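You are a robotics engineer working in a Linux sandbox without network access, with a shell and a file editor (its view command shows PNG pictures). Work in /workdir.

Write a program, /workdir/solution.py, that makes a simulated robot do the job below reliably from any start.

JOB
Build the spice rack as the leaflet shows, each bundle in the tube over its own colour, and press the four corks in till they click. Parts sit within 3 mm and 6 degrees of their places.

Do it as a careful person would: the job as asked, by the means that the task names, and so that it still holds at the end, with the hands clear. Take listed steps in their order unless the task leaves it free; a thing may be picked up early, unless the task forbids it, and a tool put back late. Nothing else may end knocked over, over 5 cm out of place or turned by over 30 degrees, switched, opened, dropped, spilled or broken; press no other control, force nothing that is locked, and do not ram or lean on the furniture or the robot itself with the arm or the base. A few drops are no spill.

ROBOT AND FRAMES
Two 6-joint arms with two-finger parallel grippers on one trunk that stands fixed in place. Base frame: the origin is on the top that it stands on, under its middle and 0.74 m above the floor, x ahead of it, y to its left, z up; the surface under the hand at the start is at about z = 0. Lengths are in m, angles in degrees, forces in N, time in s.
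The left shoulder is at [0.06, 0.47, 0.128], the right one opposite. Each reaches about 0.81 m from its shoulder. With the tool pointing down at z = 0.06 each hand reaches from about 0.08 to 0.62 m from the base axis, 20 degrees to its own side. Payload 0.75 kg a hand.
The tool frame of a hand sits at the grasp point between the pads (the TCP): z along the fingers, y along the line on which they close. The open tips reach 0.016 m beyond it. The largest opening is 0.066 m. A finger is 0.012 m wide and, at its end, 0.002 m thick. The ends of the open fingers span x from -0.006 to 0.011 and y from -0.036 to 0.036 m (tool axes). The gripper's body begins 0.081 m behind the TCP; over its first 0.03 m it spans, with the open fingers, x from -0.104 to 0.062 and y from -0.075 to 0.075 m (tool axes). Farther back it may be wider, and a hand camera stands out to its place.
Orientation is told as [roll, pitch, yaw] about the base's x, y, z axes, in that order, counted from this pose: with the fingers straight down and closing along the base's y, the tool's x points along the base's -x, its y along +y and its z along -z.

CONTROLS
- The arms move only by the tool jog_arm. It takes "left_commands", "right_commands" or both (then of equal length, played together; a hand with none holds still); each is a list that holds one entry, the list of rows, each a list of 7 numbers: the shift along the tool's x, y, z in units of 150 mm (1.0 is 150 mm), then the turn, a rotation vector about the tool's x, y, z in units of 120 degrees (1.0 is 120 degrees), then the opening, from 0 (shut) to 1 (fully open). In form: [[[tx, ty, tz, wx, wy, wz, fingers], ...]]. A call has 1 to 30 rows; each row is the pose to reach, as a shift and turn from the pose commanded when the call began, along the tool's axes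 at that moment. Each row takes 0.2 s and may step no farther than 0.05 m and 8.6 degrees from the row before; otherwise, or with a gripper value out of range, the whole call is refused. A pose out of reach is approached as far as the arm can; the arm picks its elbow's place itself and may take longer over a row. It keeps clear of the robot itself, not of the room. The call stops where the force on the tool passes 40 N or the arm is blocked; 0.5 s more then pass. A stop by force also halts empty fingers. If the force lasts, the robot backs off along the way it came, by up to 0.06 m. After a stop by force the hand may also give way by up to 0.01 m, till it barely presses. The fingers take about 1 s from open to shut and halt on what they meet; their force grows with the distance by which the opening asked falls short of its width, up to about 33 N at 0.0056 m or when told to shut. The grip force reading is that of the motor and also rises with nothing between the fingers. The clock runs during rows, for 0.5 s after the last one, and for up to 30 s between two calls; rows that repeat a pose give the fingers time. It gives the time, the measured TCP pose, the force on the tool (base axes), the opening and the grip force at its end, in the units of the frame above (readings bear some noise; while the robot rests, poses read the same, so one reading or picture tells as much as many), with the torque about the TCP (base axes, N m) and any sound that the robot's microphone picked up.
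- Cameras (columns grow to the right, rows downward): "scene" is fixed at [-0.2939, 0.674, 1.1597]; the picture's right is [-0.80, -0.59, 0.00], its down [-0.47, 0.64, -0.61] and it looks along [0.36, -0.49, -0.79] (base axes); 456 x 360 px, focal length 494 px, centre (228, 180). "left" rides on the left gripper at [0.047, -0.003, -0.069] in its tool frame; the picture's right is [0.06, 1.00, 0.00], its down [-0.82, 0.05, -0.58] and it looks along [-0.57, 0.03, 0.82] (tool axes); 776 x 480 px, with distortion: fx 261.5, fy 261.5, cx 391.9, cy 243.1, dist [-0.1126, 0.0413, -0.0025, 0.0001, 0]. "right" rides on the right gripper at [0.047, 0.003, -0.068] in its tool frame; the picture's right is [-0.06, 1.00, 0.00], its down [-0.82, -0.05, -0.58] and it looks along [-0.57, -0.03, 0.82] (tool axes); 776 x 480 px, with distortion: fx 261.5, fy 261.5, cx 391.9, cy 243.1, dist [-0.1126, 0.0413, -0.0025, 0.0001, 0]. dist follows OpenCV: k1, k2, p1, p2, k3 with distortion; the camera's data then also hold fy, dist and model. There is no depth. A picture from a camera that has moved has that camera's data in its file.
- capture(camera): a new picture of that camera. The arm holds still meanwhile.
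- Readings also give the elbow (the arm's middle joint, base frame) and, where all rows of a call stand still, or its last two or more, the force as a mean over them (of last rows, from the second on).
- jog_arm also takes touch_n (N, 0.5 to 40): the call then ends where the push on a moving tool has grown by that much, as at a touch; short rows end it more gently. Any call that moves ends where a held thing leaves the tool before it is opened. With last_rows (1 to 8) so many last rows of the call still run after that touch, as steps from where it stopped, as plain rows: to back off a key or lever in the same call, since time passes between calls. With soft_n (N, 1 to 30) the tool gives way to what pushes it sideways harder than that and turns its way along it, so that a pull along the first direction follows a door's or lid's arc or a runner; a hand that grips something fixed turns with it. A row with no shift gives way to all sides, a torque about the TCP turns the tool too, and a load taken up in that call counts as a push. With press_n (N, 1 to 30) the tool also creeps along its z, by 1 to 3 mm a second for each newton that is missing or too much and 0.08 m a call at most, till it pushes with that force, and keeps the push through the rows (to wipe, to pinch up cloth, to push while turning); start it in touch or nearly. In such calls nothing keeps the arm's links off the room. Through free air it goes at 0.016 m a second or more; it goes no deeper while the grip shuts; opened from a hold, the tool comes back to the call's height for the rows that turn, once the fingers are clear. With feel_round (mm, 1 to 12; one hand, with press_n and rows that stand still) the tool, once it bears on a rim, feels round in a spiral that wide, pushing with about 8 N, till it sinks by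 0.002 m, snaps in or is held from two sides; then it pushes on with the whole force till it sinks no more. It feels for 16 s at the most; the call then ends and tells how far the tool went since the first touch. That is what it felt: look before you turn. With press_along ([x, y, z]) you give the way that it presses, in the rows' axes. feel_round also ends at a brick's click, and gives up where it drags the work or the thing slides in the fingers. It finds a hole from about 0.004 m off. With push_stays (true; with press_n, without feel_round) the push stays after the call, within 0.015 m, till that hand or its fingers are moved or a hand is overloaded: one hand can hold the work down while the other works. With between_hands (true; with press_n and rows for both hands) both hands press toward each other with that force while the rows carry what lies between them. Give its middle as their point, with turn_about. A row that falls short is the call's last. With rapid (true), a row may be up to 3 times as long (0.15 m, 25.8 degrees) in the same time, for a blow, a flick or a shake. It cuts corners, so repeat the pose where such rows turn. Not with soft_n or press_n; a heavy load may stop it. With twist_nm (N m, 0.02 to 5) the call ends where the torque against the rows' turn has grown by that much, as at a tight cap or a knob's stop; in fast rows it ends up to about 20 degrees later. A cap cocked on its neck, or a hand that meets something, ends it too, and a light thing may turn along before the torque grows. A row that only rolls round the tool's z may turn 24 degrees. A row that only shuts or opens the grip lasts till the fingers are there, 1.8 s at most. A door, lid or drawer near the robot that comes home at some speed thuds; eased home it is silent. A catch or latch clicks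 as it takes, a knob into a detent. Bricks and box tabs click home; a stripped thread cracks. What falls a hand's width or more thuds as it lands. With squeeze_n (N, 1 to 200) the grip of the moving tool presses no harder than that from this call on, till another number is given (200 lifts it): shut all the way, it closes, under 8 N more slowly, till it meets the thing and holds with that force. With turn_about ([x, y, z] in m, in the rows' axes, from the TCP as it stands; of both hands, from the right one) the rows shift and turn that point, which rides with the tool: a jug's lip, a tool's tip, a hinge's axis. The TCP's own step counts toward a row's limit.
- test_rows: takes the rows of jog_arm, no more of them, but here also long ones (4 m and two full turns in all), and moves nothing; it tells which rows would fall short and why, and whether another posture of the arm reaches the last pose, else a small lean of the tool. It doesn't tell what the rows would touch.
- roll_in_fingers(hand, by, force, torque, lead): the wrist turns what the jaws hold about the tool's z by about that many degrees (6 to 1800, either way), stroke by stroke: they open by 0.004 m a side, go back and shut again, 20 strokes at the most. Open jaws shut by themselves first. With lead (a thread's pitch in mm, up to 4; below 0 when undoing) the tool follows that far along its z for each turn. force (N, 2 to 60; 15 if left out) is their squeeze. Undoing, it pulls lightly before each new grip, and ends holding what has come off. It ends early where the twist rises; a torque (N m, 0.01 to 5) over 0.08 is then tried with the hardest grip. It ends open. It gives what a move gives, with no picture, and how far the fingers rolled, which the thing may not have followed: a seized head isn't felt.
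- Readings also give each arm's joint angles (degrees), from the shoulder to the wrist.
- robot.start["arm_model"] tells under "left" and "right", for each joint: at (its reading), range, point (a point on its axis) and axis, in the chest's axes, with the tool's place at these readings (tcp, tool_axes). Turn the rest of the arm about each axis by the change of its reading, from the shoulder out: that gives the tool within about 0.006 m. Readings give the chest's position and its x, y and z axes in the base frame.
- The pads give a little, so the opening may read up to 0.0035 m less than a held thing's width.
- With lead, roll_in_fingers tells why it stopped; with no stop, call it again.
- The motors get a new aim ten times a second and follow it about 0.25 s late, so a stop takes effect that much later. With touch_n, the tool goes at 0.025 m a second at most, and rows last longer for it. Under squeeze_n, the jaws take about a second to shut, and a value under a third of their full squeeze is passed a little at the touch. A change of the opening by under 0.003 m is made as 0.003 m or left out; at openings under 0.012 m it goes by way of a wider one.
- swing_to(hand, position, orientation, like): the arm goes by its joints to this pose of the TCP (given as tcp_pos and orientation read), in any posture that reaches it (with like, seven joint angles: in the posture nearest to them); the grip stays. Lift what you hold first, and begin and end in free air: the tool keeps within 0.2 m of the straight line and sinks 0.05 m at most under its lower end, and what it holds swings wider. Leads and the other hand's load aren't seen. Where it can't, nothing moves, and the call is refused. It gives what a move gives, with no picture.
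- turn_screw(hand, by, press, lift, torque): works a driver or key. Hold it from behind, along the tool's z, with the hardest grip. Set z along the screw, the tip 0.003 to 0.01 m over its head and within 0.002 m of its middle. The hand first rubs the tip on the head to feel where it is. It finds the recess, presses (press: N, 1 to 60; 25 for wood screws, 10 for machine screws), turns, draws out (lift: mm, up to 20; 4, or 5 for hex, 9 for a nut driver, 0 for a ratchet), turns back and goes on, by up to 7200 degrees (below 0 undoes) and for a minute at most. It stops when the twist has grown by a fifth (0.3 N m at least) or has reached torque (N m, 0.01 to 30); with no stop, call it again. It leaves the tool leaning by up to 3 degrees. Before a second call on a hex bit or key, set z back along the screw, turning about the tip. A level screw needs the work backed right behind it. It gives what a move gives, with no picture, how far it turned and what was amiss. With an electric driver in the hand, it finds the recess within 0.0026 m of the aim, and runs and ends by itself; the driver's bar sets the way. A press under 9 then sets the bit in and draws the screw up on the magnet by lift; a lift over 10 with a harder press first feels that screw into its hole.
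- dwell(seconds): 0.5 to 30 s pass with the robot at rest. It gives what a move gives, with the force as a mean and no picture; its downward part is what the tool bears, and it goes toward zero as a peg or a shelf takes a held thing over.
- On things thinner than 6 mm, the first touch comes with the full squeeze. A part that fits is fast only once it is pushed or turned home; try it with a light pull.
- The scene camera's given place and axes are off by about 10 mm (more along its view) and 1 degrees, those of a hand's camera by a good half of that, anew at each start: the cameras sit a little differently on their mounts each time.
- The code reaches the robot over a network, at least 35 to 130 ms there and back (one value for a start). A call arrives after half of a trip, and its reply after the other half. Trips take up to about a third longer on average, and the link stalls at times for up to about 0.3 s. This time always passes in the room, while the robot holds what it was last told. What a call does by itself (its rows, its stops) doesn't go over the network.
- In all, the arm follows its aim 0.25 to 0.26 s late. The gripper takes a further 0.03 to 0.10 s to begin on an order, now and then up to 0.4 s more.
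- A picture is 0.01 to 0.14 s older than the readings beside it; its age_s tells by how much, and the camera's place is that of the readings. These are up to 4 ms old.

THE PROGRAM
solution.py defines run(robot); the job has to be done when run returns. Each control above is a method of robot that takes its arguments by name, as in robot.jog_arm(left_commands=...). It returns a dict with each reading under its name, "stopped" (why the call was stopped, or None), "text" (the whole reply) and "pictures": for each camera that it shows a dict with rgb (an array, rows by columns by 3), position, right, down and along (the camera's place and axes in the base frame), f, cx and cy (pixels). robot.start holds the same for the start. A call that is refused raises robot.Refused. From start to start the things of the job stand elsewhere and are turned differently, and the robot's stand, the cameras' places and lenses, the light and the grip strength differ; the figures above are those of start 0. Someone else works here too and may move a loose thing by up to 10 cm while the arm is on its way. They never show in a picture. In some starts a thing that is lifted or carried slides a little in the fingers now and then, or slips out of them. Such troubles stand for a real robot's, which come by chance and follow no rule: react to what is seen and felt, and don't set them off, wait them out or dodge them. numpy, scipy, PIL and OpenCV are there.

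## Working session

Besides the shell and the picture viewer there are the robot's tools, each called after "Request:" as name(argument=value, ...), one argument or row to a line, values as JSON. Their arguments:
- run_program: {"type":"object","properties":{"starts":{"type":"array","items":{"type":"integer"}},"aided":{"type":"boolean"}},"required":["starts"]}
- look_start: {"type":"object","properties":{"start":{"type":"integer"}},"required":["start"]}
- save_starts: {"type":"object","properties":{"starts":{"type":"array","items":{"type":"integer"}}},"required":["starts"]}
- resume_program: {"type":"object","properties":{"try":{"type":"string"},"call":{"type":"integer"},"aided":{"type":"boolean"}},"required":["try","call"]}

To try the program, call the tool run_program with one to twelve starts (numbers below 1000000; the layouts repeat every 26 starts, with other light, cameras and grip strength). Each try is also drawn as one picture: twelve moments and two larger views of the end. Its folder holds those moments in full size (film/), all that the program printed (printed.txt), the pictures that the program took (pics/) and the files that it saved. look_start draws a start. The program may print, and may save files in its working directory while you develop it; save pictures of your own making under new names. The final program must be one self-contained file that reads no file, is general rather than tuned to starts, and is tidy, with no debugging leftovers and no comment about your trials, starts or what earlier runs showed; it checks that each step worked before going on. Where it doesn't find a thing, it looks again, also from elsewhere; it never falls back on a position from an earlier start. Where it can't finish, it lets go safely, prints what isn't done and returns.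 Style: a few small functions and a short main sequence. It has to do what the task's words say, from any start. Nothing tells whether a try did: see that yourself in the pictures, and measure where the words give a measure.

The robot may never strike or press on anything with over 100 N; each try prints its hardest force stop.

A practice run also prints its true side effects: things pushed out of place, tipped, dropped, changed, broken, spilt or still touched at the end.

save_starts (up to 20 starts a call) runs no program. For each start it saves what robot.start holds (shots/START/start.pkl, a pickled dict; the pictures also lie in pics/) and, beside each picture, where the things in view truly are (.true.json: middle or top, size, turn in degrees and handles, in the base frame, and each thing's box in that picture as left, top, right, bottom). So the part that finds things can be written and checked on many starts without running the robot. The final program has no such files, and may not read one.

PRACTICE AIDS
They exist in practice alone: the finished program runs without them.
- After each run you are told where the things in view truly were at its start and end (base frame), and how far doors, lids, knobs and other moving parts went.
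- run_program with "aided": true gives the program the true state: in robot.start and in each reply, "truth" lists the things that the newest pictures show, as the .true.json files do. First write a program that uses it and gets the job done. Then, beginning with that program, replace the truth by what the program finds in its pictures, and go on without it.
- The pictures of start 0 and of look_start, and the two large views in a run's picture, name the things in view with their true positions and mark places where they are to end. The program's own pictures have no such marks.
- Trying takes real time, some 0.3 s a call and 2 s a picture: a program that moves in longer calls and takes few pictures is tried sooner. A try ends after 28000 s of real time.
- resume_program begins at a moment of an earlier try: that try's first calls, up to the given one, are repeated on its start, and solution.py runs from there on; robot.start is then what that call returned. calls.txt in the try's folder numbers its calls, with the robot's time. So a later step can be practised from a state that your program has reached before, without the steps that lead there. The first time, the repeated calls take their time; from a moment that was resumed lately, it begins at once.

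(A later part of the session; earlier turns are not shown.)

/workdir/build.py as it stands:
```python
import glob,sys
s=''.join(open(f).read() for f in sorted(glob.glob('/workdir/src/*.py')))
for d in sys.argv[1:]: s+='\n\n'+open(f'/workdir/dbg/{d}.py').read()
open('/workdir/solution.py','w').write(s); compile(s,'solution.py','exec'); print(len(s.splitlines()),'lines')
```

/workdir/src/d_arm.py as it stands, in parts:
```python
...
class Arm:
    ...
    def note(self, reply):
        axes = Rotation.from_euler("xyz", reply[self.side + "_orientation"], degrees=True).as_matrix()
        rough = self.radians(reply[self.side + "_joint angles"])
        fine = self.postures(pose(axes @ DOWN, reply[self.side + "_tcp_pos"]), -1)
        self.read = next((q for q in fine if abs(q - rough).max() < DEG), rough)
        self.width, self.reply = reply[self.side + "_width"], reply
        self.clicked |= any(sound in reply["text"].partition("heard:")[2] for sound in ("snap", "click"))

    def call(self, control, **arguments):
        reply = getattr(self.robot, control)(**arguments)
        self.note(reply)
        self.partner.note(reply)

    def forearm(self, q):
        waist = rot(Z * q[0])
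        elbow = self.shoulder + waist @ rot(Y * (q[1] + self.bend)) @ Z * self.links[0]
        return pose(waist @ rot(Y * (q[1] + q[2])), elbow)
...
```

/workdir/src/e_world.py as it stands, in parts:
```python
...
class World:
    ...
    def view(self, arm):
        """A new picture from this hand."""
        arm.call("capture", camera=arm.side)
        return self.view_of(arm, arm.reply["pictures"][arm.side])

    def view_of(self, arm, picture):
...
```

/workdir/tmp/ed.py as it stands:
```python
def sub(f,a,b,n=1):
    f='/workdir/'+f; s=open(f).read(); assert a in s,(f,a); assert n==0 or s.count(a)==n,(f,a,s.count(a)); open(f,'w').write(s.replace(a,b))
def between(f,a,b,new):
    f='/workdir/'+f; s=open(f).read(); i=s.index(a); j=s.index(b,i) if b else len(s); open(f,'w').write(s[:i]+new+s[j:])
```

Request:
run_program(
  starts=[0,1,2,3],
  aided=true,
)

```text
start 0: the program ran to its end; ended at 3 s after 3 calls; force stops 0; side effects: none; picture: runs/039_start0/film.png
truly, at the start (base frame, m): basalt foot middle [0.407, 0.076, 0.017], turned 79.0 degrees; rack post middle [0.327, 0.371, 0.011], turned -18.0 degrees; rack post middle [0.325, -0.321, 0.011], turned -96.0 degrees; rack rail middle [0.2, 0.365, 0.008], turned -92.0 degrees; spice tube middle [0.266, -0.236, 0.013], turned 94.0 degrees; spice tube middle [0.265, -0.19, 0.013], turned 90.0 degrees; spice tube middle [0.261, -0.14, 0.013], turned 91.0 degrees; spice tube middle [0.447, -0.226, 0.013], turned 91.0 degrees; vanilla bundle middle [0.255, -0.28, 0.008], turned 90.0 degrees; cinnamon bundle middle [0.432, -0.095, 0.008], turned 100.0 degrees; lemongrass bundle middle [0.431, -0.179, 0.008], turned 95.0 degrees; vetiver bundle middle [0.415, -0.28, 0.008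], turned 90.0 degrees; tube cork middle [0.288, -0.423, 0.013], turned 30.0 degrees; tube cork middle [0.573, -0.315, 0.013], turned 51.0 degrees; tube cork middle [0.299, 0.254, 0.013], turned -159.0 degrees; tube cork middle [0.281, -0.047, 0.013], turned -81.0 degrees
truly, at the end (base frame, m): basalt foot middle [0.407, 0.076, 0.017], turned 79.0 degrees; rack post middle [0.327, 0.371, 0.011], turned -18.0 degrees; rack post middle [0.325, -0.321, 0.011], turned -96.0 degrees; rack rail middle [0.2, 0.365, 0.008], turned -92.0 degrees; spice tube middle [0.266, -0.236, 0.013], turned 94.0 degrees; spice tube middle [0.265, -0.19, 0.013], turned 90.0 degrees; spice tube middle [0.261, -0.14, 0.013], turned 91.0 degrees; spice tube middle [0.447, -0.226, 0.013], turned 91.0 degrees; vanilla bundle middle [0.255, -0.28, 0.008], turned 90.0 degrees; cinnamon bundle middle [0.432, -0.095, 0.008], turned 100.0 degrees; lemongrass bundle middle [0.431, -0.179, 0.008], turned 95.0 degrees; vetiver bundle middle [0.415, -0.28, 0.008], turned 90.0 degrees; tube cork middle [0.288, -0.423, 0.013], turned 30.0 degrees; tube cork middle [0.573, -0.315, 0.013], turned 51.0 degrees; tube cork middle [0.299, 0.254, 0.013], turned -159.0 degrees; tube cork middle [0.281, -0.047, 0.013], turned -81.0 degrees
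                                     ~~~~~^^^^^^^^^^^^^^^^^^^^^^^^^^^^
KeyError: 'left_orientation'

start 1: the program ran to its end; ended at 3 s after 3 calls; force stops 0; side effects: none; picture: runs/039_start1/film.png
truly, at the start (base frame, m): basalt foot middle [0.295, -0.025, 0.017], turned 73.0 degrees; rack post middle [0.248, 0.225, 0.011], turned 6.0 degrees; rack post middle [0.184, -0.369, 0.011], turned -99.0 degrees; rack rail middle [0.144, 0.151, 0.008], turned -81.0 degrees; spice tube middle [0.207, -0.291, 0.013], turned 88.0 degrees; spice tube middle [0.215, -0.24, 0.013], turned 90.0 degrees; spice tube middle [0.215, -0.2, 0.013], turned 90.0 degrees; spice tube middle [0.41, -0.282, 0.013], turned 87.0 degrees; vanilla bundle middle [0.205, -0.33, 0.008], turned 90.0 degrees; cinnamon bundle middle [0.383, -0.189, 0.008], turned 90.0 degrees; lemongrass bundle middle [0.385, -0.23, 0.008], turned 90.0 degrees; vetiver bundle middle [0.414, -0.355, 0.008], turned 61.0 degrees; tube cork middle [0.169, -0.129, 0.013], turned 134.0 degrees; tube cork middle [0.528, -0.322, 0.013], turned 121.0 degrees; tube cork middle [0.188, 0.324, 0.013], turned -144.0 degrees; tube cork middle [0.353, 0.173, 0.013], turned 1.0 degrees
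truly, at the end (base frame, m): basalt foot middle [0.295, -0.025, 0.017], turned 73.0 degrees; rack post middle [0.248, 0.225, 0.011], turned 6.0 degrees; rack post middle [0.184, -0.369, 0.011], turned -99.0 degrees; rack rail middle [0.144, 0.151, 0.008], turned -81.0 degrees; spice tube middle [0.207, -0.291, 0.013], turned 88.0 degrees; spice tube middle [0.215, -0.24, 0.013], turned 90.0 degrees; spice tube middle [0.215, -0.2, 0.013], turned 90.0 degrees; spice tube middle [0.41, -0.282, 0.013], turned 87.0 degrees; vanilla bundle middle [0.205, -0.33, 0.008], turned 90.0 degrees; cinnamon bundle middle [0.383, -0.189, 0.008], turned 90.0 degrees; lemongrass bundle middle [0.385, -0.23, 0.008], turned 90.0 degrees; vetiver bundle middle [0.414, -0.355, 0.008], turned 61.0 degrees; tube cork middle [0.169, -0.129, 0.013], turned 134.0 degrees; tube cork middle [0.528, -0.322, 0.013], turned 121.0 degrees; tube cork middle [0.188, 0.324, 0.013], turned -144.0 degrees; tube cork middle [0.353, 0.173, 0.013], turned 1.0 degrees
                                     ~~~~~^^^^^^^^^^^^^^^^^^^^^^^^^^^^
KeyError: 'left_orientation'

start 2: the program ran to its end; ended at 3 s after 3 calls; force stops 0; side effects: none; picture: runs/039_start2/film.png
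truly, at the start (base frame, m): basalt foot middle [0.346, 0.011, 0.017], turned -171.0 degrees; rack post middle [0.291, 0.361, 0.011], turned -1.0 degrees; rack post middle [0.22, -0.279, 0.011], turned 88.0 degrees; rack rail middle [0.196, 0.401, 0.008], turned -89.0 degrees; spice tube middle [0.241, -0.186, 0.013], turned 93.0 degrees; spice tube middle [0.265, -0.14, 0.013], turned 90.0 degrees; spice tube middle [0.253, -0.093, 0.013], turned 89.0 degrees; spice tube middle [0.441, -0.171, 0.013], turned 89.0 degrees; vanilla bundle middle [0.256, -0.234, 0.008], turned 88.0 degrees; cinnamon bundle middle [0.426, -0.089, 0.008], turned 89.0 degrees; lemongrass bundle middle [0.435, -0.13, 0.008], turned 90.0 degrees; vetiver bundle middle [0.421, -0.219, 0.008], turned 89.0 degrees; tube cork middle [0.301, -0.429, 0.013], turned -52.0 degrees; tube cork middle [0.556, -0.215, 0.013], turned -65.0 degrees; tube cork middle [0.214, 0.185, 0.013], turned -19.0 degrees; tube cork middle [0.402, 0.422, 0.013], turned 101.0 degrees
truly, at the end (base frame, m): basalt foot middle [0.346, 0.011, 0.017], turned -171.0 degrees; rack post middle [0.291, 0.361, 0.011], turned -1.0 degrees; rack post middle [0.22, -0.279, 0.011], turned 88.0 degrees; rack rail middle [0.196, 0.401, 0.008], turned -89.0 degrees; spice tube middle [0.241, -0.186, 0.013], turned 93.0 degrees; spice tube middle [0.265, -0.14, 0.013], turned 90.0 degrees; spice tube middle [0.253, -0.093, 0.013], turned 89.0 degrees; spice tube middle [0.441, -0.171, 0.013], turned 89.0 degrees; vanilla bundle middle [0.256, -0.234, 0.008], turned 88.0 degrees; cinnamon bundle middle [0.426, -0.089, 0.008], turned 89.0 degrees; lemongrass bundle middle [0.435, -0.13, 0.008], turned 90.0 degrees; vetiver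 bundle middle [0.421, -0.219, 0.008], turned 89.0 degrees; tube cork middle [0.301, -0.429, 0.013], turned -52.0 degrees; tube cork middle [0.556, -0.215, 0.013], turned -65.0 degrees; tube cork middle [0.214, 0.185, 0.013], turned -19.0 degrees; tube cork middle [0.402, 0.422, 0.013], turned 101.0 degrees
                                     ~~~~~^^^^^^^^^^^^^^^^^^^^^^^^^^^^
KeyError: 'left_orientation'

start 3: the program ran to its end; ended at 3 s after 3 calls; force stops 0; side effects: none; picture: runs/039_start3/film.png
truly, at the start (base frame, m): basalt foot middle [0.31, 0.018, 0.017], turned -108.0 degrees; rack post middle [0.298, 0.305, 0.011], turned 0.0 degrees; rack post middle [0.275, -0.362, 0.011], turned -91.0 degrees; rack rail middle [0.209, 0.329, 0.008], turned -93.0 degrees; spice tube middle [0.265, -0.28, 0.013], turned 90.0 degrees; spice tube middle [0.265, -0.24, 0.013], turned 90.0 degrees; spice tube middle [0.201, -0.174, 0.013], turned 83.0 degrees; spice tube middle [0.469, -0.279, 0.013], turned 98.0 degrees; vanilla bundle middle [0.249, -0.325, 0.008], turned 88.0 degrees; cinnamon bundle middle [0.421, -0.173, 0.008], turned 102.0 degrees; lemongrass bundle middle [0.435, -0.23, 0.008], turned 90.0 degrees; vetiver bundle middle [0.418, -0.335, 0.008], turned 84.0 degrees; tube cork middle [0.396, -0.433, 0.013], turned 91.0 degrees; tube cork middle [0.543, -0.347, 0.013], turned 114.0 degrees; tube cork middle [0.381, 0.214, 0.013], turned 44.0 degrees; tube cork middle [0.448, -0.078, 0.013], turned 174.0 degrees
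truly, at the end (base frame, m): basalt foot middle [0.31, 0.018, 0.017], turned -108.0 degrees; rack post middle [0.298, 0.305, 0.011], turned 0.0 degrees; rack post middle [0.275, -0.362, 0.011], turned -91.0 degrees; rack rail middle [0.209, 0.329, 0.008], turned -93.0 degrees; spice tube middle [0.265, -0.28, 0.013], turned 90.0 degrees; spice tube middle [0.265, -0.24, 0.013], turned 90.0 degrees; spice tube middle [0.201, -0.174, 0.013], turned 83.0 degrees; spice tube middle [0.469, -0.279, 0.013], turned 98.0 degrees; vanilla bundle middle [0.249, -0.325, 0.008], turned 88.0 degrees; cinnamon bundle middle [0.421, -0.173, 0.008], turned 102.0 degrees; lemongrass bundle middle [0.435, -0.23, 0.008], turned 90.0 degrees; vetiver bundle middle [0.418, -0.335, 0.008], turned 84.0 degrees; tube cork middle [0.396, -0.433, 0.013], turned 91.0 degrees; tube cork middle [0.543, -0.347, 0.013], turned 114.0 degrees; tube cork middle [0.381, 0.214, 0.013], turned 44.0 degrees; tube cork middle [0.448, -0.078, 0.013], turned 174.0 degrees
                                     ~~~~~^^^^^^^^^^^^^^^^^^^^^^^^^^^^
KeyError: 'left_orientation'
```

```bash
cd /workdir; for d in runs/039*; do echo "== $d"; grep "TROUBLE\|heard\|Traceback\|passed its\|blocked" $d/log.txt | cut -c1-170 | head -20; tail -1 $d/log.txt | cut -c1-100; done
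```

```text
== runs/039_start0
[3|3] Traceback (most recent call last):

== runs/039_start1
[3|4] Traceback (most recent call last):

== runs/039_start2
[3|4] Traceback (most recent call last):

== runs/039_start3
[3|4] Traceback (most recent call last):
```

```bash
cd /workdir && python - <<'E'
exec(open('tmp/ed.py').read())
sub('src/d_arm.py','''        self.clicked |= any(sound in reply["text"].partition("heard:")[2] for sound in ("snap", "click"))
''','')
sub('src/d_arm.py','''        reply = getattr(self.robot, control)(**arguments)
        self.note(reply)
        self.partner.note(reply)
''','''        reply = getattr(self.robot, control)(**arguments)
        for arm in (self, self.partner):
            arm.clicked |= any(sound in reply["text"].partition("heard:")[2] for sound in ("snap", "click"))
            if control != "capture":
                arm.note(reply)
        return reply
''')
sub('src/e_world.py','''        arm.call("capture", camera=arm.side)
        return self.view_of(arm, arm.reply["pictures"][arm.side])
''','''        return self.view_of(arm, arm.call("capture", camera=arm.side)["pictures"][arm.side])
''')
E
python build.py log
```

```text
1576 lines
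```

Request:
run_program(
  starts=[0,1,2,3],
  aided=true,
)

```text
start 0: the program ran to its end; ended at 1775 s after 1147 calls; force stops 0; side effects: none; picture: runs/040_start0/film.png
truly, at the start (base frame, m): basalt foot middle [0.407, 0.076, 0.017], turned 79.0 degrees; rack post middle [0.327, 0.371, 0.011], turned -18.0 degrees; rack post middle [0.325, -0.321, 0.011], turned -96.0 degrees; rack rail middle [0.2, 0.365, 0.008], turned -92.0 degrees; spice tube middle [0.266, -0.236, 0.013], turned 94.0 degrees; spice tube middle [0.265, -0.19, 0.013], turned 90.0 degrees; spice tube middle [0.261, -0.14, 0.013], turned 91.0 degrees; spice tube middle [0.447, -0.226, 0.013], turned 91.0 degrees; vanilla bundle middle [0.255, -0.28, 0.008], turned 90.0 degrees; cinnamon bundle middle [0.432, -0.095, 0.008], turned 100.0 degrees; lemongrass bundle middle [0.431, -0.179, 0.008], turned 95.0 degrees; vetiver bundle middle [0.415, -0.28, 0.008], turned 90.0 degrees; tube cork middle [0.288, -0.423, 0.013], turned 30.0 degrees; tube cork middle [0.573, -0.315, 0.013], turned 51.0 degrees; tube cork middle [0.299, 0.254, 0.013], turned -159.0 degrees; tube cork middle [0.281, -0.047, 0.013], turned -81.0 degrees
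truly, at the end (base frame, m): basalt foot middle [0.407, 0.076, 0.017], turned 79.0 degrees; rack post middle [0.427, 0.184, 0.063], turned 44.0 degrees; rack post middle [0.387, -0.032, 0.063], turned -23.0 degrees; rack rail middle [0.407, 0.076, 0.101], turned 79.0 degrees; spice tube middle [0.42, 0.144, 0.093], turned 124.0 degrees; spice tube middle [0.412, 0.098, 0.093], turned 96.0 degrees; spice tube middle [0.394, 0.008, 0.093], turned 82.0 degrees; spice tube middle [0.403, 0.054, 0.093], turned 92.0 degrees; vanilla bundle middle [0.396, 0.01, 0.085], turned 21.0 degrees; cinnamon bundle middle [0.403, 0.051, 0.085], turned -68.0 degrees; lemongrass bundle middle [0.412, 0.098, 0.085], turned -73.0 degrees; vetiver bundle middle [0.418, 0.144, 0.085], turned 46.0 degrees; tube cork middle [0.403, 0.054, 0.174], turned 1.0 degrees; tube cork middle [0.394, 0.008, 0.174], turned 41.0 degrees; tube cork middle [0.42, 0.144, 0.174], turned -84.0 degrees; tube cork middle [0.412, 0.098, 0.174], turned -155.0 degrees
Setback: the rail could not be gripped.
Setback: the rail could not be gripped.
Setback: the rail could not be gripped.
Setback: the rail could not be gripped.
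Setback: the rail could not be gripped.
Setback: the rail could not be gripped.

start 1: the program ran to its end; ended at 1584 s after 981 calls; force stops 0; side effects: none; picture: runs/040_start1/film.png
truly, at the start (base frame, m): basalt foot middle [0.295, -0.025, 0.017], turned 73.0 degrees; rack post middle [0.248, 0.225, 0.011], turned 6.0 degrees; rack post middle [0.184, -0.369, 0.011], turned -99.0 degrees; rack rail middle [0.144, 0.151, 0.008], turned -81.0 degrees; spice tube middle [0.207, -0.291, 0.013], turned 88.0 degrees; spice tube middle [0.215, -0.24, 0.013], turned 90.0 degrees; spice tube middle [0.215, -0.2, 0.013], turned 90.0 degrees; spice tube middle [0.41, -0.282, 0.013], turned 87.0 degrees; vanilla bundle middle [0.205, -0.33, 0.008], turned 90.0 degrees; cinnamon bundle middle [0.383, -0.189, 0.008], turned 90.0 degrees; lemongrass bundle middle [0.385, -0.23, 0.008], turned 90.0 degrees; vetiver bundle middle [0.414, -0.355, 0.008], turned 61.0 degrees; tube cork middle [0.169, -0.129, 0.013], turned 134.0 degrees; tube cork middle [0.528, -0.322, 0.013], turned 121.0 degrees; tube cork middle [0.188, 0.324, 0.013], turned -144.0 degrees; tube cork middle [0.353, 0.173, 0.013], turned 1.0 degrees
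truly, at the end (base frame, m): basalt foot middle [0.295, -0.025, 0.017], turned 73.0 degrees; rack post middle [0.327, 0.08, 0.063], turned 27.0 degrees; rack post middle [0.262, -0.13, 0.063], turned -46.0 degrees; rack rail middle [0.295, -0.026, 0.101], turned 73.0 degrees; spice tube middle [0.315, 0.04, 0.093], turned -138.0 degrees; spice tube middle [0.288, -0.047, 0.093], turned -152.0 degrees; spice tube middle [0.274, -0.091, 0.093], turned -134.0 degrees; spice tube middle [0.302, -0.004, 0.093], turned 89.0 degrees; vanilla bundle middle [0.276, -0.091, 0.085], turned -132.0 degrees; cinnamon bundle middle [0.289, -0.047, 0.085], turned -101.0 degrees; lemongrass bundle middle [0.304, -0.004, 0.085], turned 93.0 degrees; vetiver bundle middle [0.314, 0.039, 0.085], turned -143.0 degrees; tube cork middle [0.288, -0.047, 0.174], turned -97.0 degrees; tube cork middle [0.274, -0.091, 0.174], turned 140.0 degrees; tube cork middle [0.315, 0.04, 0.174], turned -29.0 degrees; tube cork middle [0.302, -0.004, 0.174], turned 26.0 degrees
Setback: the lemongrass bundle is not in the fingers.
Setback: the cork is no longer where it lay.
Setback: the cork does not go in.

start 2: the program ran to its end; ended at 1205 s after 779 calls; force stops 0; side effects: none; picture: runs/040_start2/film.png
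truly, at the start (base frame, m): basalt foot middle [0.346, 0.011, 0.017], turned -171.0 degrees; rack post middle [0.291, 0.361, 0.011], turned -1.0 degrees; rack post middle [0.22, -0.279, 0.011], turned 88.0 degrees; rack rail middle [0.196, 0.401, 0.008], turned -89.0 degrees; spice tube middle [0.241, -0.186, 0.013], turned 93.0 degrees; spice tube middle [0.265, -0.14, 0.013], turned 90.0 degrees; spice tube middle [0.253, -0.093, 0.013], turned 89.0 degrees; spice tube middle [0.441, -0.171, 0.013], turned 89.0 degrees; vanilla bundle middle [0.256, -0.234, 0.008], turned 88.0 degrees; cinnamon bundle middle [0.426, -0.089, 0.008], turned 89.0 degrees; lemongrass bundle middle [0.435, -0.13, 0.008], turned 90.0 degrees; vetiver bundle middle [0.421, -0.219, 0.008], turned 89.0 degrees; tube cork middle [0.301, -0.429, 0.013], turned -52.0 degrees; tube cork middle [0.556, -0.215, 0.013], turned -65.0 degrees; tube cork middle [0.214, 0.185, 0.013], turned -19.0 degrees; tube cork middle [0.402, 0.422, 0.013], turned 101.0 degrees
truly, at the end (base frame, m): basalt foot middle [0.346, 0.011, 0.017], turned -171.0 degrees; rack post middle [0.237, -0.007, 0.063], turned 30.0 degrees; rack post middle [0.444, 0.256, 0.011], turned -80.0 degrees; rack rail middle [0.186, 0.405, 0.008], turned -92.0 degrees; spice tube middle [0.241, -0.186, 0.013], turned 93.0 degrees; spice tube middle [0.265, -0.14, 0.013], turned 90.0 degrees; spice tube middle [0.253, -0.093, 0.013], turned 89.0 degrees; spice tube middle [0.441, -0.171, 0.013], turned 89.0 degrees; vanilla bundle middle [0.256, -0.234, 0.008], turned 88.0 degrees; cinnamon bundle middle [0.435, -0.358, 0.008], turned 89.0 degrees; lemongrass bundle middle [0.435, -0.13, 0.008], turned 90.0 degrees; vetiver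 bundle middle [0.421, -0.219, 0.008], turned 89.0 degrees; tube cork middle [0.301, -0.429, 0.013], turned -52.0 degrees; tube cork middle [0.556, -0.215, 0.013], turned -65.0 degrees; tube cork middle [0.214, 0.185, 0.013], turned -19.0 degrees; tube cork middle [0.402, 0.422, 0.013], turned 101.0 degrees
Setback: the rail is not in the fingers.
Setback: the post is no longer where it stood.
Setback: the post is no longer where it stood.
Setback: the post is no longer where it stood.
Setback: the post is no longer where it stood.
Setback: the post is no longer where it stood.
Setback: the post is no longer where it stood.
Setback: the post is no longer where it stood.
Setback: the post is no longer where it stood.
Setback: the rail could not be gripped.
Setback: the post is no longer where it stood.
Setback: the post is no longer where it stood.
Setback: the left arm will not go there.
Not done: the left arm will not go there.

start 3: the program ran to its end; ended at 1522 s after 948 calls; force stops 0; side effects: none; picture: runs/040_start3/film.png
truly, at the start (base frame, m): basalt foot middle [0.31, 0.018, 0.017], turned -108.0 degrees; rack post middle [0.298, 0.305, 0.011], turned 0.0 degrees; rack post middle [0.275, -0.362, 0.011], turned -91.0 degrees; rack rail middle [0.209, 0.329, 0.008], turned -93.0 degrees; spice tube middle [0.265, -0.28, 0.013], turned 90.0 degrees; spice tube middle [0.265, -0.24, 0.013], turned 90.0 degrees; spice tube middle [0.201, -0.174, 0.013], turned 83.0 degrees; spice tube middle [0.469, -0.279, 0.013], turned 98.0 degrees; vanilla bundle middle [0.249, -0.325, 0.008], turned 88.0 degrees; cinnamon bundle middle [0.421, -0.173, 0.008], turned 102.0 degrees; lemongrass bundle middle [0.435, -0.23, 0.008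], turned 90.0 degrees; vetiver bundle middle [0.418, -0.335, 0.008], turned 84.0 degrees; tube cork middle [0.396, -0.433, 0.013], turned 91.0 degrees; tube cork middle [0.543, -0.347, 0.013], turned 114.0 degrees; tube cork middle [0.381, 0.214, 0.013], turned 44.0 degrees; tube cork middle [0.448, -0.078, 0.013], turned 174.0 degrees
truly, at the end (base frame, m): basalt foot middle [0.31, 0.018, 0.017], turned -108.0 degrees; rack post middle [0.344, 0.123, 0.063], turned 55.0 degrees; rack post middle [0.276, -0.086, 0.063], turned 162.0 degrees; rack rail middle [0.31, 0.019, 0.101], turned -108.0 degrees; spice tube middle [0.303, -0.004, 0.093], turned -104.0 degrees; spice tube middle [0.289, -0.047, 0.093], turned -35.0 degrees; spice tube middle [0.317, 0.04, 0.093], turned 85.0 degrees; spice tube middle [0.332, 0.083, 0.093], turned 121.0 degrees; vanilla bundle middle [0.33, 0.084, 0.085], turned -148.0 degrees; cinnamon bundle middle [0.317, 0.041, 0.085], turned -132.0 degrees; lemongrass bundle middle [0.304, -0.006, 0.085], turned 50.0 degrees; vetiver bundle middle [0.29, -0.048, 0.085], turned -114.0 degrees; tube cork middle [0.289, -0.047, 0.174], turned -36.0 degrees; tube cork middle [0.303, -0.004, 0.174], turned 28.0 degrees; tube cork middle [0.317, 0.04, 0.174], turned 128.0 degrees; tube cork middle [0.332, 0.083, 0.174], turned -147.0 degrees
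Setback: the tube is not in the fingers.
Setback: the left arm finds no free way.
```

```bash
cd /workdir; for d in runs/040*; do echo "== $d"; grep "TROUBLE\|heard\|Traceback\|passed its\|blocked" $d/log.txt | cut -c1-170 | head -20; tail -1 $d/log.txt | cut -c1-100; done
```

```text
== runs/040_start0
[190|405] TROUBLE the rail could not be gripped
[246|520] TROUBLE the rail could not be gripped
[302|624] TROUBLE the rail could not be gripped
[358|736] TROUBLE the rail could not be gripped
[414|834] TROUBLE the rail could not be gripped
[472|930] TROUBLE the rail could not be gripped
[1100|2421]    jog_arm {}  ['heard: snap']
[1110|2450]    jog_arm {}  ['heard: snap']
[1118|2480]    jog_arm {}  ['heard: snap']
[1126|2506]    jog_arm {}  ['heard: snap']
[1128|2513] free_hands
== runs/040_start1
[567|1244] TROUBLE the lemongrass bundle is not in the fingers
[632|1375] TROUBLE the cork is no longer where it lay
[728|1614] TROUBLE the cork does not go in
[945|2147]    jog_arm {}  ['heard: snap']
[953|2172]    jog_arm {}  ['heard: snap']
[963|2205]    jog_arm {}  ['heard: snap']
[971|2233]    jog_arm {}  ['heard: snap']
[973|2240] free_hands
== runs/040_start2
[168|364] TROUBLE the rail is not in the fingers
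[230|500] TROUBLE the post is no longer where it stood
[279|603] TROUBLE the post is no longer where it stood
[339|744] TROUBLE the post is no longer where it stood
[387|842] TROUBLE the post is no longer where it stood
[436|939] TROUBLE the post is no longer where it stood
[507|1073] TROUBLE the post is no longer where it stood
[556|1173] TROUBLE the post is no longer where it stood
[605|1263] TROUBLE the post is no longer where it stood
[649|1336] TROUBLE the rail could not be gripped
[688|1406] TROUBLE the post is no longer where it stood
[735|1495] TROUBLE the post is no longer where it stood
[770|1566] TROUBLE the left arm will not go there
[770|1566] free_hands
== runs/040_start3
[208|462] TROUBLE the tube is not in the fingers
[683|1529] TROUBLE the left arm finds no free way
[908|2062]    jog_arm {}  ['heard: snap']
[916|2085]    jog_arm {}  ['heard: snap']
[925|2115]    jog_arm {}  ['heard: snap']
[932|2137]    jog_arm {}  ['heard: snap']
[934|2144] free_hands
```

View /workdir/runs/040_start0/film.png

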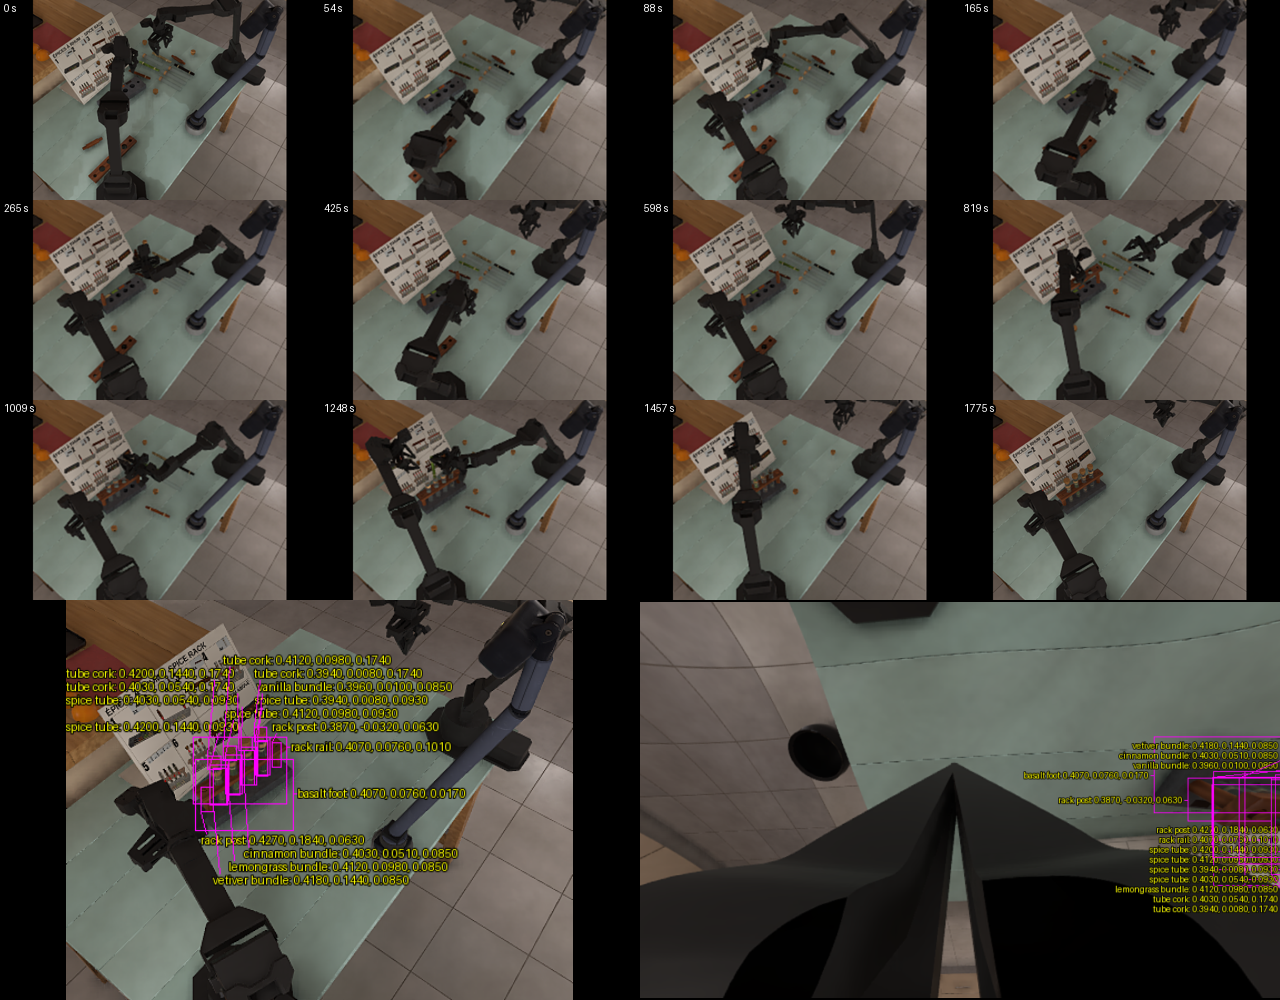

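```bash
cd /workdir && grep -v "  view\|lookouts\|REFUSED" runs/040_start0/log.txt | sed 's/ sd \[.*//; s/  */ /g' | awk -F'[[|]' '$2>=176 && $2<=192 || $2>=236 && $2<=247 || $2>=500 && $2<=530' | cut -c1-220; echo; grep -v "  view\|lookouts\|REFUSED" runs/040_start2/log.txt | sed 's/ sd \[.*//; s/  */ /g' | awk -F'[[|]' '$2>=150 && $2<=232' | cut -c1-220
```

```text
[176|384] fit#20 foot 0.98 d [ 0.1 -0.2 -0.1] [ 0.1 -0.2 -0.1] 
[176|384] fit#21 foot 0.98 d [ 0.2 -0.4 -0. ] [ 0. -0.1 -0.1] 
[176|384] fit#22 post 0.92 d [ 0.1 -0.6 -1. ] [-0.3 0.2 0.1] 
[176|385] plan rail 0 left cost 1.2 open 62 from [204.9 364.2 7.1] above [ -36. -27. 146. 0. 61. -124.] toolz [ 0. 0. -10.] toolx [1.8 9.8 0. ] grip [ 0. -0. 17.9]
[181|394] fit#23 rail 0.86 d [-0.5 0.2 -0.2] [ 0. -0. 0.1] 
[183|396] glide l z47.3 err [ 0. -0.3 2.4] [-0.1 -0.2 -0.1] lead [ 0.2 0.8 0.3 -0.1 -0.7 0.2] w61.9 
[184|397] glide l z47.3 err [0.9 0.7 0.4] [-0.1 -0.2 0. ] lead [-0.1 0.6 0.1 -0. -0.3 -0.3] w61.9 
[185|398] jog_arm {} ["left hand out of reach, approached as far as the arm can: row 1 (row 1: the arm would meet the robot's body; short by 0.003 m and 0.0 degrees)"]
[185|398] glide l z17.3 err [ 0.7 0.9 30.2] [-0.1 -0.1 0. ] lead [-0.6 6.4 3.2 0. -9.1 -0.6] w61.9 
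[186|400] jog_arm {} ["left hand out of reach, approached as far as the arm can: row 6 (row 6: the arm would meet the robot's body; short by 0.004 m and 0.0 degrees)"]
[186|400] glide l z17.3 err [ 0.7 1.5 33.4] [-0.1 -0.2 0. ] lead [ -0.9 8.9 4.3 0.1 -12.6 -0.9] w61.9 
[189|404] glide l z84.0 err [ 5. -2.6 19.9] [0.3 0.5 0.2] lead [ -0.8 3.4 5.1 0. -10.3 -0.6] w53.6 
[190|405] glide l z133.9 err [ 8.1 -4.8 18.4] [0. 0. 0.1] lead [-0.6 1.9 5.5 -0. -8.7 -0.5] w53.6 
[190|405] TROUBLE the rail could not be gripped
[190|405] free_hands
[191|407] follow_foot
[238|511] fit#24 rail 0.86 d [-0.3 0.1 0. ] [-0. 0. 0.] 
[240|513] glide l z47.5 err [-0.8 0. 0.1] [-0.1 -0.1 -0.2] lead [ 0.2 0.5 -0.1 0.2 -0.2 -0.3] w61.6 
[241|514] jog_arm {} ["left hand out of reach, approached as far as the arm can: row 2 (row 2: the arm would meet the robot's body; short by 0.005 m and 0.0 degrees)"]
[241|514] glide l z17.5 err [-0.6 0.1 28.6] [-0.1 -0.1 -0.1] lead [ 0.2 6.1 2.8 0.2 -8.5 -0.3] w61.6 
[242|515] jog_arm {} ["left hand out of reach, approached as far as the arm can: row 7 (row 7: the arm would meet the robot's body; short by 0.006 m and 0.0 degrees)"]
[242|515] glide l z17.5 err [-0.9 0.4 28.9] [-0.1 -0.1 -0.1] lead [ 0.1 8. 3.5 0.2 -11.1 -0.4] w61.6 
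[245|519] glide l z79.7 err [ 4.3 -3.5 18.4] [ 0.1 0.2 -0.1] lead [ 0.1 3.2 4.3 0.1 -9.1 -0.2] w54.0 
[246|520] glide l z128.1 err [ 8.1 -6.1 16.3] [ 0.1 0.1 -0.1] lead [ 0.1 1.2 4.9 0. -7.7 -0.1] w54.0 
[246|520] TROUBLE the rail could not be gripped
[246|520] free_hands
[247|521] follow_foot
[516|1001] foot411,74 leaf653,26 post432,182 post391,-34 rail205,364 cork285,-48 cork574,-317 cork290,-424 cork303,252 vani259,-281 cinn435,-96 lemo434,-180 veti418,-281 tube270,-236 tube268,-191 tube265,-141 tube450,-22
[516|1002] plan cinnamon bundle TABLE [267. 52.] right cost 7.1 open 32 from [435.2 -96.2 7.7] above [ 42. 51. 38. 0. 91. -148.] toolz [ 0. 0. -10.] toolx [9.8 1.8 0. ] grip [-9.4 0. 19. ]
[519|1014] fit#29 cinnamon bundle 0.63 d [-1.6 -1.1 0. ] [ 0. -0. -0.5] 
[521|1016] glide r z47.5 err [ 0.5 -0.2 1.5] [-0.1 0. 0. ] lead [-0.1 -3.1 0.6 0.2 -0.8 0.2] w32.4 
[522|1018] glide r z17.5 err [ 0.1 -0.1 -0.7] [-0. 0. -0.1] lead [ 0.1 -0.5 0.2 0.2 -0.4 -0. ] w32.4 
[524|1022] glide r z77.5 err [-0.3 -0.6 -0.2] [-0.1 0.1 -0.1] tip [-0.3 -0.7 -0.3] z 68.9 lead [ 0.1 -3. -0.6 -0.1 -0.1 -0.1] w14.8 
[528|1030] glide r z28.5 err [ 0.3 0.5 -0.3] [-0.2 -0.1 -0.1] tip [ 0.3 0.5 -0.3] z 19.8 lead [-0.2 -0.7 0.6 0.3 -0.6 -0.3] w14.8 
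[529|1032] glide r z15.5 err [-0. -0.3 1.7] [-0.1 -0.1 0. ] tip [-0. -0.3 1.7] z 8.8 lead [-0.2 -0.3 0.3 0.3 -0.6 -0.3] w14.8 

[151|336] fit#17 foot 0.80 d [-0.7 -0.1 -0. ] [ 0.2 -0.1 0.1] 
[151|337] fit#18 foot 0.95 d [ 0.1 -0.1 -0.2] [ 0.1 0.1 -0. ] 
[151|337] fit#19 post 0.86 d [-0.1 -0.9 -0.5] [ 0.4 0.2 -0.1] 86
[153|340] glide r z83.5 err [-1. 0.4 -0.9] [-0.2 -0. 0.1] lead [-0.3 -2.6 -0. 0.1 -0.6 -0.2] w29.2 
[154|341] glide r z112.7 err [ 0. -0.6 -0.8] [-0.1 0. 0.1] lead [ 0.1 -2.6 -0.8 0.3 0.1 0. ] w29.2 
[157|345] fit#20 foot 0.98 d [ 0.2 -0.1 -0.2] [ 0.1 0.1 -0. ] 
[157|345] fit#21 foot 0.79 d [-0.9 -0.5 0.2] [ 0.2 -0.1 0.1] 
[157|345] fit#22 post 0.86 d [ 0.4 0. -0.8] [-0.1 -0. -0. ] 
[157|345] plan rail 0 left cost 1.8 open 62 from [195.1 401.3 7.6] above [ -47. -22. 143. 11. 70. -143.] toolz [ 2.6 0.4 -9.7] toolx [-9.5 -1.5 -2.6] grip [-25.9 -0. 18.4]
[162|355] fit#23 rail 0.98 d [-0.2 -0.4 -0.6] [-0. -0. 0.] 
[164|358] glide l z48.0 err [ 0.2 -0.2 -0.1] [-0.1 -0. 0.2] lead [ 0.1 0.2 0.2 0.3 -0.1 -0.1] w62.0 
[165|359] jog_arm {} ["left hand out of reach, approached as far as the arm can: row 5 (row 5: the arm would meet the robot's body; short by 0.003 m and 0.0 degrees)"]
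[165|359] glide l z18.0 err [ 0.3 -0.5 14.3] [-0.3 -0.1 -0.1] lead [-0.2 3.2 1.3 0.9 -3.9 -1.4] w62.0 
[166|360] jog_arm {} ["left hand out of reach, approached as far as the arm can: row 4 (row 4: the arm would meet the robot's body; short by 0.006 m and 0.0 degrees)"]
[166|360] glide l z18.0 err [-0.3 0.6 14.3] [ 0. 0.1 -0.2] lead [-0.3 4. 1.7 1. -5.3 -1.8] w62.0 
[168|364] jog_arm {} (left hand): the held thing left the tool; the commanded pose is now the []
[168|364] TROUBLE the rail is not in the fingers
[168|364] free_hands
[169|367] follow_foot
[171|370] survey
[212|454] foot347,11 leaf642,71 post239,-7 post455,29 rail185,402 cork213,185 cork401,423 cork302,-429 cork556,-215 vani259,-233 cinn427,-87 lemo436,-129 veti422,-219 tube243,-186 tube267,-140 tube255,-93
[212|455] plan rail 0 left cost 2.6 open 62 from [185.1 402.1 7.3] above [-54. -20. 142. 10. 70. 33.] toolz [ 2.5 0.4 -9.7] toolx [9.5 1.5 2.6] grip [-49. -0. 18.8]
[216|468] fit#24 rail 0.91 d [-0.4 -0.2 -0.2] [ 0. 0. -0.1] 
[218|469] glide l z48.3 err [0. 0.7 0.2] [ 0.3 0.2 -0. ] lead [-0.2 0.1 0.2 0.2 -0.5 -0.4] w62.0 
[219|471] glide l z18.3 err [ 0.5 0. -0.6] [0.4 0.1 0.1] lead [-0.2 -0.3 0.4 0.1 -0.4 -0. ] w62.0 
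[221|476] glide l z78.3 err [ 0.6 -0.6 -0.8] [-0.2 -0.3 -0.4] tip [ 1. -0.7 -1. ] z 60.1 lead [ 0.1 -1.3 -0.8 -0.3 0.7 0.1] w45.2 
[224|483] glide l z144.2 err [-0.1 -0.9 2.9] [-0.5 -0.2 0. ] tip [-0. -1. 3.] z 130.0 lead [ 0.2 -2.4 0.1 0.2 -0.1 -0. ] w45.2 
[224|485] eyes [array([ -54.8, -207. , 107.3]), array([ 46.6, -171.2, 89.7])]
[230|499] fit#25 foot 0.83 d [-0.1 -0. 0.5] [-0.1 -0. -0. ] 
[230|499] fit#26 foot 0.80 d [ 0.2 -0.3 0.9] [ 0. -0.1 0. ] 
[230|500] fit#27 rail 0.95 d [-2.2 -0.3 -5.1] [-2.1 5.6 -0.6] 20 18 95
[230|500] fit#28 post 0.50 d [ 0.3 -0.4 -0.6] [ 0. 0.1 -0. ] 
[230|500] TROUBLE the post is no longer where it stood
[230|500] free_hands
```

```bash
cd /workdir && cat > lw.sh <<'E'
#!/bin/bash
# window of a log: lw.sh RUN FROM TO [width]
grep -v "  view\|lookouts\|REFUSED\| foot [01]\.\|^ " runs/$1*/log.txt | sed 's/ sd \[.*//; s/ lead \[[^]]*\]//; s/  */ /g; s/\[ /[/g' | awk -F'[[|]' -v a=$2 -v b=$3 '$2>=a && $2<=b' | cut -c1-${4:-170}
E
chmod +x lw.sh; ./lw.sh 040_start2 230 780 230| grep -v "glide\|free_h\|follow\|] survey\|eyes" | sed 's/cork.*//' | head -70; grep "meet the robot\|out of reach" runs/040*/log.txt | cut -c1-60 | awk '{print $1}' | tr '\n' ' '
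```

```text
[230|500] fit#27 rail 0.95 d [-2.2 -0.3 -5.1] [-2.1 5.6 -0.6] 20 18 95
[230|500] fit#28 post 0.50 d [0.3 -0.4 -0.6] [0. 0.1 -0. ] 
[230|500] TROUBLE the post is no longer where it stood
[263|562] foot347,11 leaf642,71 post239,-7 post455,29 rail185,402 
[263|563] plan rail 0 left cost 2.7 open 62 from [185.4 402.3 7.5] above [-54. -20. 142. 10. 70. -147.] toolz [2.6 0.4 -9.7] toolx [-9.5 -1.5 -2.6] grip [-48.9 0. 18.5]
[266|575] fit#29 rail 0.97 d [-0.1 -0.4 -0.5] [0. -0. -0.] 
[279|603] fit#32 rail 0.96 d [-0.5 0. -5.9] [-2.4 5.6 -0.9] 17 96
[279|603] fit#33 post 0.45 d [0.1 -0.7 -0.7] [-0. 0.1 -0. ] 
[279|603] TROUBLE the post is no longer where it stood
[312|662] foot347,11 leaf642,71 post239,-7 post455,29 rail185,403 
[312|664] plan rail 0 left cost 2.6 open 62 from [185.3 402.5 7.7] above [-58. -12. 140. 16. 79. -154.] toolz [4.9 0.8 -8.7] toolx [-8.6 -1.4 -5. ] grip [-29.2 -0. 18.2]
[315|677] fit#34 rail 0.96 d [0. -0.5 -0.4] [-0. 0. -0.1] 
[328|713] fit#37 rail 0.95 d [-1.8 -0.2 -3. ] [-1.9 4.9 -0.5] 95
[328|713] fit#38 post 0.62 d [0.8 0.2 0.3] [0.2 0.1 -0. ] 
[328|713] fit#39 post 0.73 d [-0.5 0.2 -1.9] [0.1 0.1 0. ] 
[331|727] PECK rail 20 True [2.4 0.1 -6.8]
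[332|730] LOWER False [3.5 -1.6 13.4]
[339|744] fit#42 rail 0.94 d [-0.9 -0.3 -2.6] [-1.3 5.9 0.5] 94
[339|744] fit#43 post 0.32 d [-0.1 0.2 -0. ] [-0.1 -0.2 -0. ] 
[339|744] TROUBLE the post is no longer where it stood
[371|802] foot347,11 leaf642,71 post239,-7 post455,29 rail185,403 
[371|804] plan rail 0 left cost 3.8 open 62 from [184.9 402.9 7.5] above [-58. -12. 140. 16. 79. -154.] toolz [4.9 0.8 -8.7] toolx [-8.5 -1.4 -5. ] grip [-29.3 0. 18.4]
[374|815] fit#44 rail 0.95 d [0.3 -0.5 -0.2] [0. 0. -0.1] 
[387|842] fit#47 rail 0.80 d [-1.8 -2.4 -3.9] [-3.7 6.9 -1.9] 22 80
[387|842] fit#48 post 0.05 d [-0.2 0.2 -0. ] [0. 0. -0.] 
[387|842] TROUBLE the post is no longer where it stood
[420|900] foot347,11 leaf642,71 post239,-7 post455,29 rail184,403 
[420|902] plan rail 0 left cost 2.1 open 62 from [184. 402.9 7.4] above [-58. -12. 140. 16. 79. 25.] toolz [4.9 0.8 -8.7] toolx [8.6 1.4 5. ] grip [-29.3 -0. 18.5]
[423|911] fit#49 rail 0.94 d [-0.3 -0.1 -0.1] [0. 0. -0.1] 
[436|939] fit#52 rail 0.86 d [-3.5 -3. -4.8] [-5.1 13.5 -0.5] 17 17 20 15 29 17 86
[436|939] fit#53 post 0.16 d [0.4 -1.7 -1.8] [-0.1 -0. -0. ] 
[436|939] TROUBLE the post is no longer where it stood
[471|997] foot347,11 leaf642,71 post239,-7 post455,29 rail183,403 
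[471|998] plan cinnamon bundle TABLE [372. -359.] right cost 6.6 open 32 from [427.6 -86.8 7.6] above [46. 39. 60. 0. 81. -133.] toolz [-0. -0. -10.] toolx [10. -0.2 -0. ] grip [-9.5 -0. 68. ]
[474|1008] fit#54 cinnamon bundle 0.54 d [2. -0.8 0. ] [0. -0. -0.3] 
[486|1030] plan rail 0 left cost 4.2 open 62 from [183.3 402.8 7.5] above [-58. -13. 140. 16. 79. 26.] toolz [4.9 0.8 -8.7] toolx [8.5 1.4 5. ] grip [-29.2 0. 18.3]
[491|1037] fit#55 rail 0.94 d [-0.2 -0.2 -0.4] [0. 0. -0.1] 
[507|1073] fit#58 rail 0.81 d [-3.6 -3.6 -2.8] [-4.3 11.3 -0.4] 17 18 15 16 81
[507|1073] fit#59 post 0.14 d [-0.9 0.5 0.4] [0. 0. 0.] 
[507|1073] TROUBLE the post is no longer where it stood
[540|1133] foot347,11 leaf642,71 post239,-7 post455,29 rail183,403 
[540|1134] plan rail 0 left cost 2.9 open 62 from [182.9 403.2 7.6] above [-59. -13. 140. 16. 79. -154.] toolz [4.9 0.8 -8.7] toolx [-8.5 -1.4 -5. ] grip [-29.2 0. 18.3]
[543|1145] fit#60 rail 0.94 d [0.3 -0.8 -0.5] [-0. 0. -0.2] 
[556|1173] fit#63 rail 0.96 d [-2.3 -0. -3.5] [-2.7 5.6 -1.1] 96
[556|1173] fit#64 post 0.07 d [-0.3 0.2 0. ] [0. 0. 0.] 
[556|1173] TROUBLE the post is no longer where it stood
[589|1228] foot347,11 leaf642,71 post239,-7 post455,29 rail184,404 
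[589|1229] plan rail 0 left cost 4.3 open 62 from [184.4 403.6 7.7] above [-54. -20. 142. 10. 70. -146.] toolz [2.6 0.4 -9.7] toolx [-9.5 -1.5 -2.6] grip [-48.9 0. 18.3]
[592|1238] fit#65 rail 0.96 d [0.2 -0.5 -0.5] [0. -0. -0.1] 
[605|1263] fit#68 rail 0.97 d [-2.5 -0. -6.8] [-2. 6.3 -0.5] 17 97
[605|1263] fit#69 post 0.03 d [-0. 0. -0.] [-0. -0. -0.] 
[605|1263] TROUBLE the post is no longer where it stood
[636|1313] foot347,11 leaf642,71 post239,-7 post455,29 rail185,404 
[636|1314] plan rail 0 left cost 4.4 open 56 from [184.6 403.7 7.4] above [-50. -24. 145. 11. 70. -142.] toolz [2.6 0.4 -9.7] toolx [-9.5 -1.5 -2.6] grip [-26. 0. 18.6]
[639|1323] fit#70 rail 0.92 d [-0.1 -0.2 -0.5] [0. -0. -0.1] 
[641|1325] jog_arm {} ["left hand out of reach, approached as far as the arm can: row 2 (row 2: the arm would meet the robot's body; short by 0.005 m and 0.0 degrees)"]
[642|1326] jog_arm {} ["left hand out of reach, approached as far as the arm can: row 3 (row 3: the arm would meet the robot's body; short by 0.005 m and 0.0 degrees)"]
[643|1327] jog_arm {} ["left hand out of reach, approached as far as the arm can: row 3 (row 3: the arm would meet the robot's body; short by 0.007 m and 0.0 degrees)"]
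[644|1328] jog_arm {} ["left hand out of reach, approached as far as the arm can: row 5 (row 5: the arm would meet the robot's body; short by 0.006 m and 0.0 degrees)"]
[645|1331] jog_arm {} ["left hand out of reach, approached as far as the arm can: row 10 (row 10: the arm would meet the robot's body; short by 0.005 m and 0.0 degrees)"]
[649|1336] TROUBLE the rail could not be gripped
[672|1370] foot347,11 leaf642,71 post239,-7 post455,29 rail184,404 
[672|1371] plan rail 0 left cost 6.2 open 62 from [184.4 403.8 7.4] above [-59. -13. 140. 16. 79. -153.] toolz [4.9 0.8 -8.7] toolx [-8.6 -1.4 -5. ] grip [-29.3 0. 18.5]
[675|1380] fit#71 rail 0.94 d [0.1 -0.4 -0.2] [0. 0. -0.1] 
[688|1406] fit#74 rail 0.89 d [-0.8 -0. -3.9] [-2.6 5.6 -1.2] 89
[688|1406] fit#75 post 0.01 d [-0.1 0.1 0. ] [0. 0. -0.] 
[688|1406] TROUBLE the post is no longer where it stood
[719|1457] foot347,11 leaf642,71 post239,-7 post455,29 rail184,404 
[719|1458] plan rail 0 left cost 5.8 open 62 from [184.4 403.8 7.6] above [-58. -13. 140. 16. 79. -154.] toolz [4.9 0.8 -8.7] toolx [-8.5 -1.4 -5. ] grip [-29.2 0. 18.3]
[722|1468] fit#76 rail 0.94 d [0.2 -0.7 -0.4] [-0. 0. -0.2] 
runs/040_start0/log.txt:[185|398] runs/040_start0/log.txt:[186|400] runs/040_start0/log.txt:[241|514] runs/040_start0/log.txt:[242|515] runs/040_start0/log.txt:[297|618] runs/040_start0/log.txt:[298|620] runs/040_start0/log.txt:[353|730] runs/040_start0/log.txt:[354|731] runs/040_start0/log.txt:[409|828] runs/040_start0/log.txt:[410|829] runs/040_start0/log.txt:[464|921] runs/040_start0/log.txt:[467|924] runs/040_start0/log.txt:[468|925] runs/040_start1/log.txt:[372|858] runs/040_start1/log.txt:[375|862] runs/040_start2/log.txt:[165|359] runs/040_start2/log.txt:[166|360] runs/040_start2/log.txt:[641|1325] runs/040_start2/log.txt:[642|1326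] runs/040_start2/log.txt:[643|1327] runs/040_start2/log.txt:[644|1328] runs/040_start2/log.txt:[645|1331] 
```

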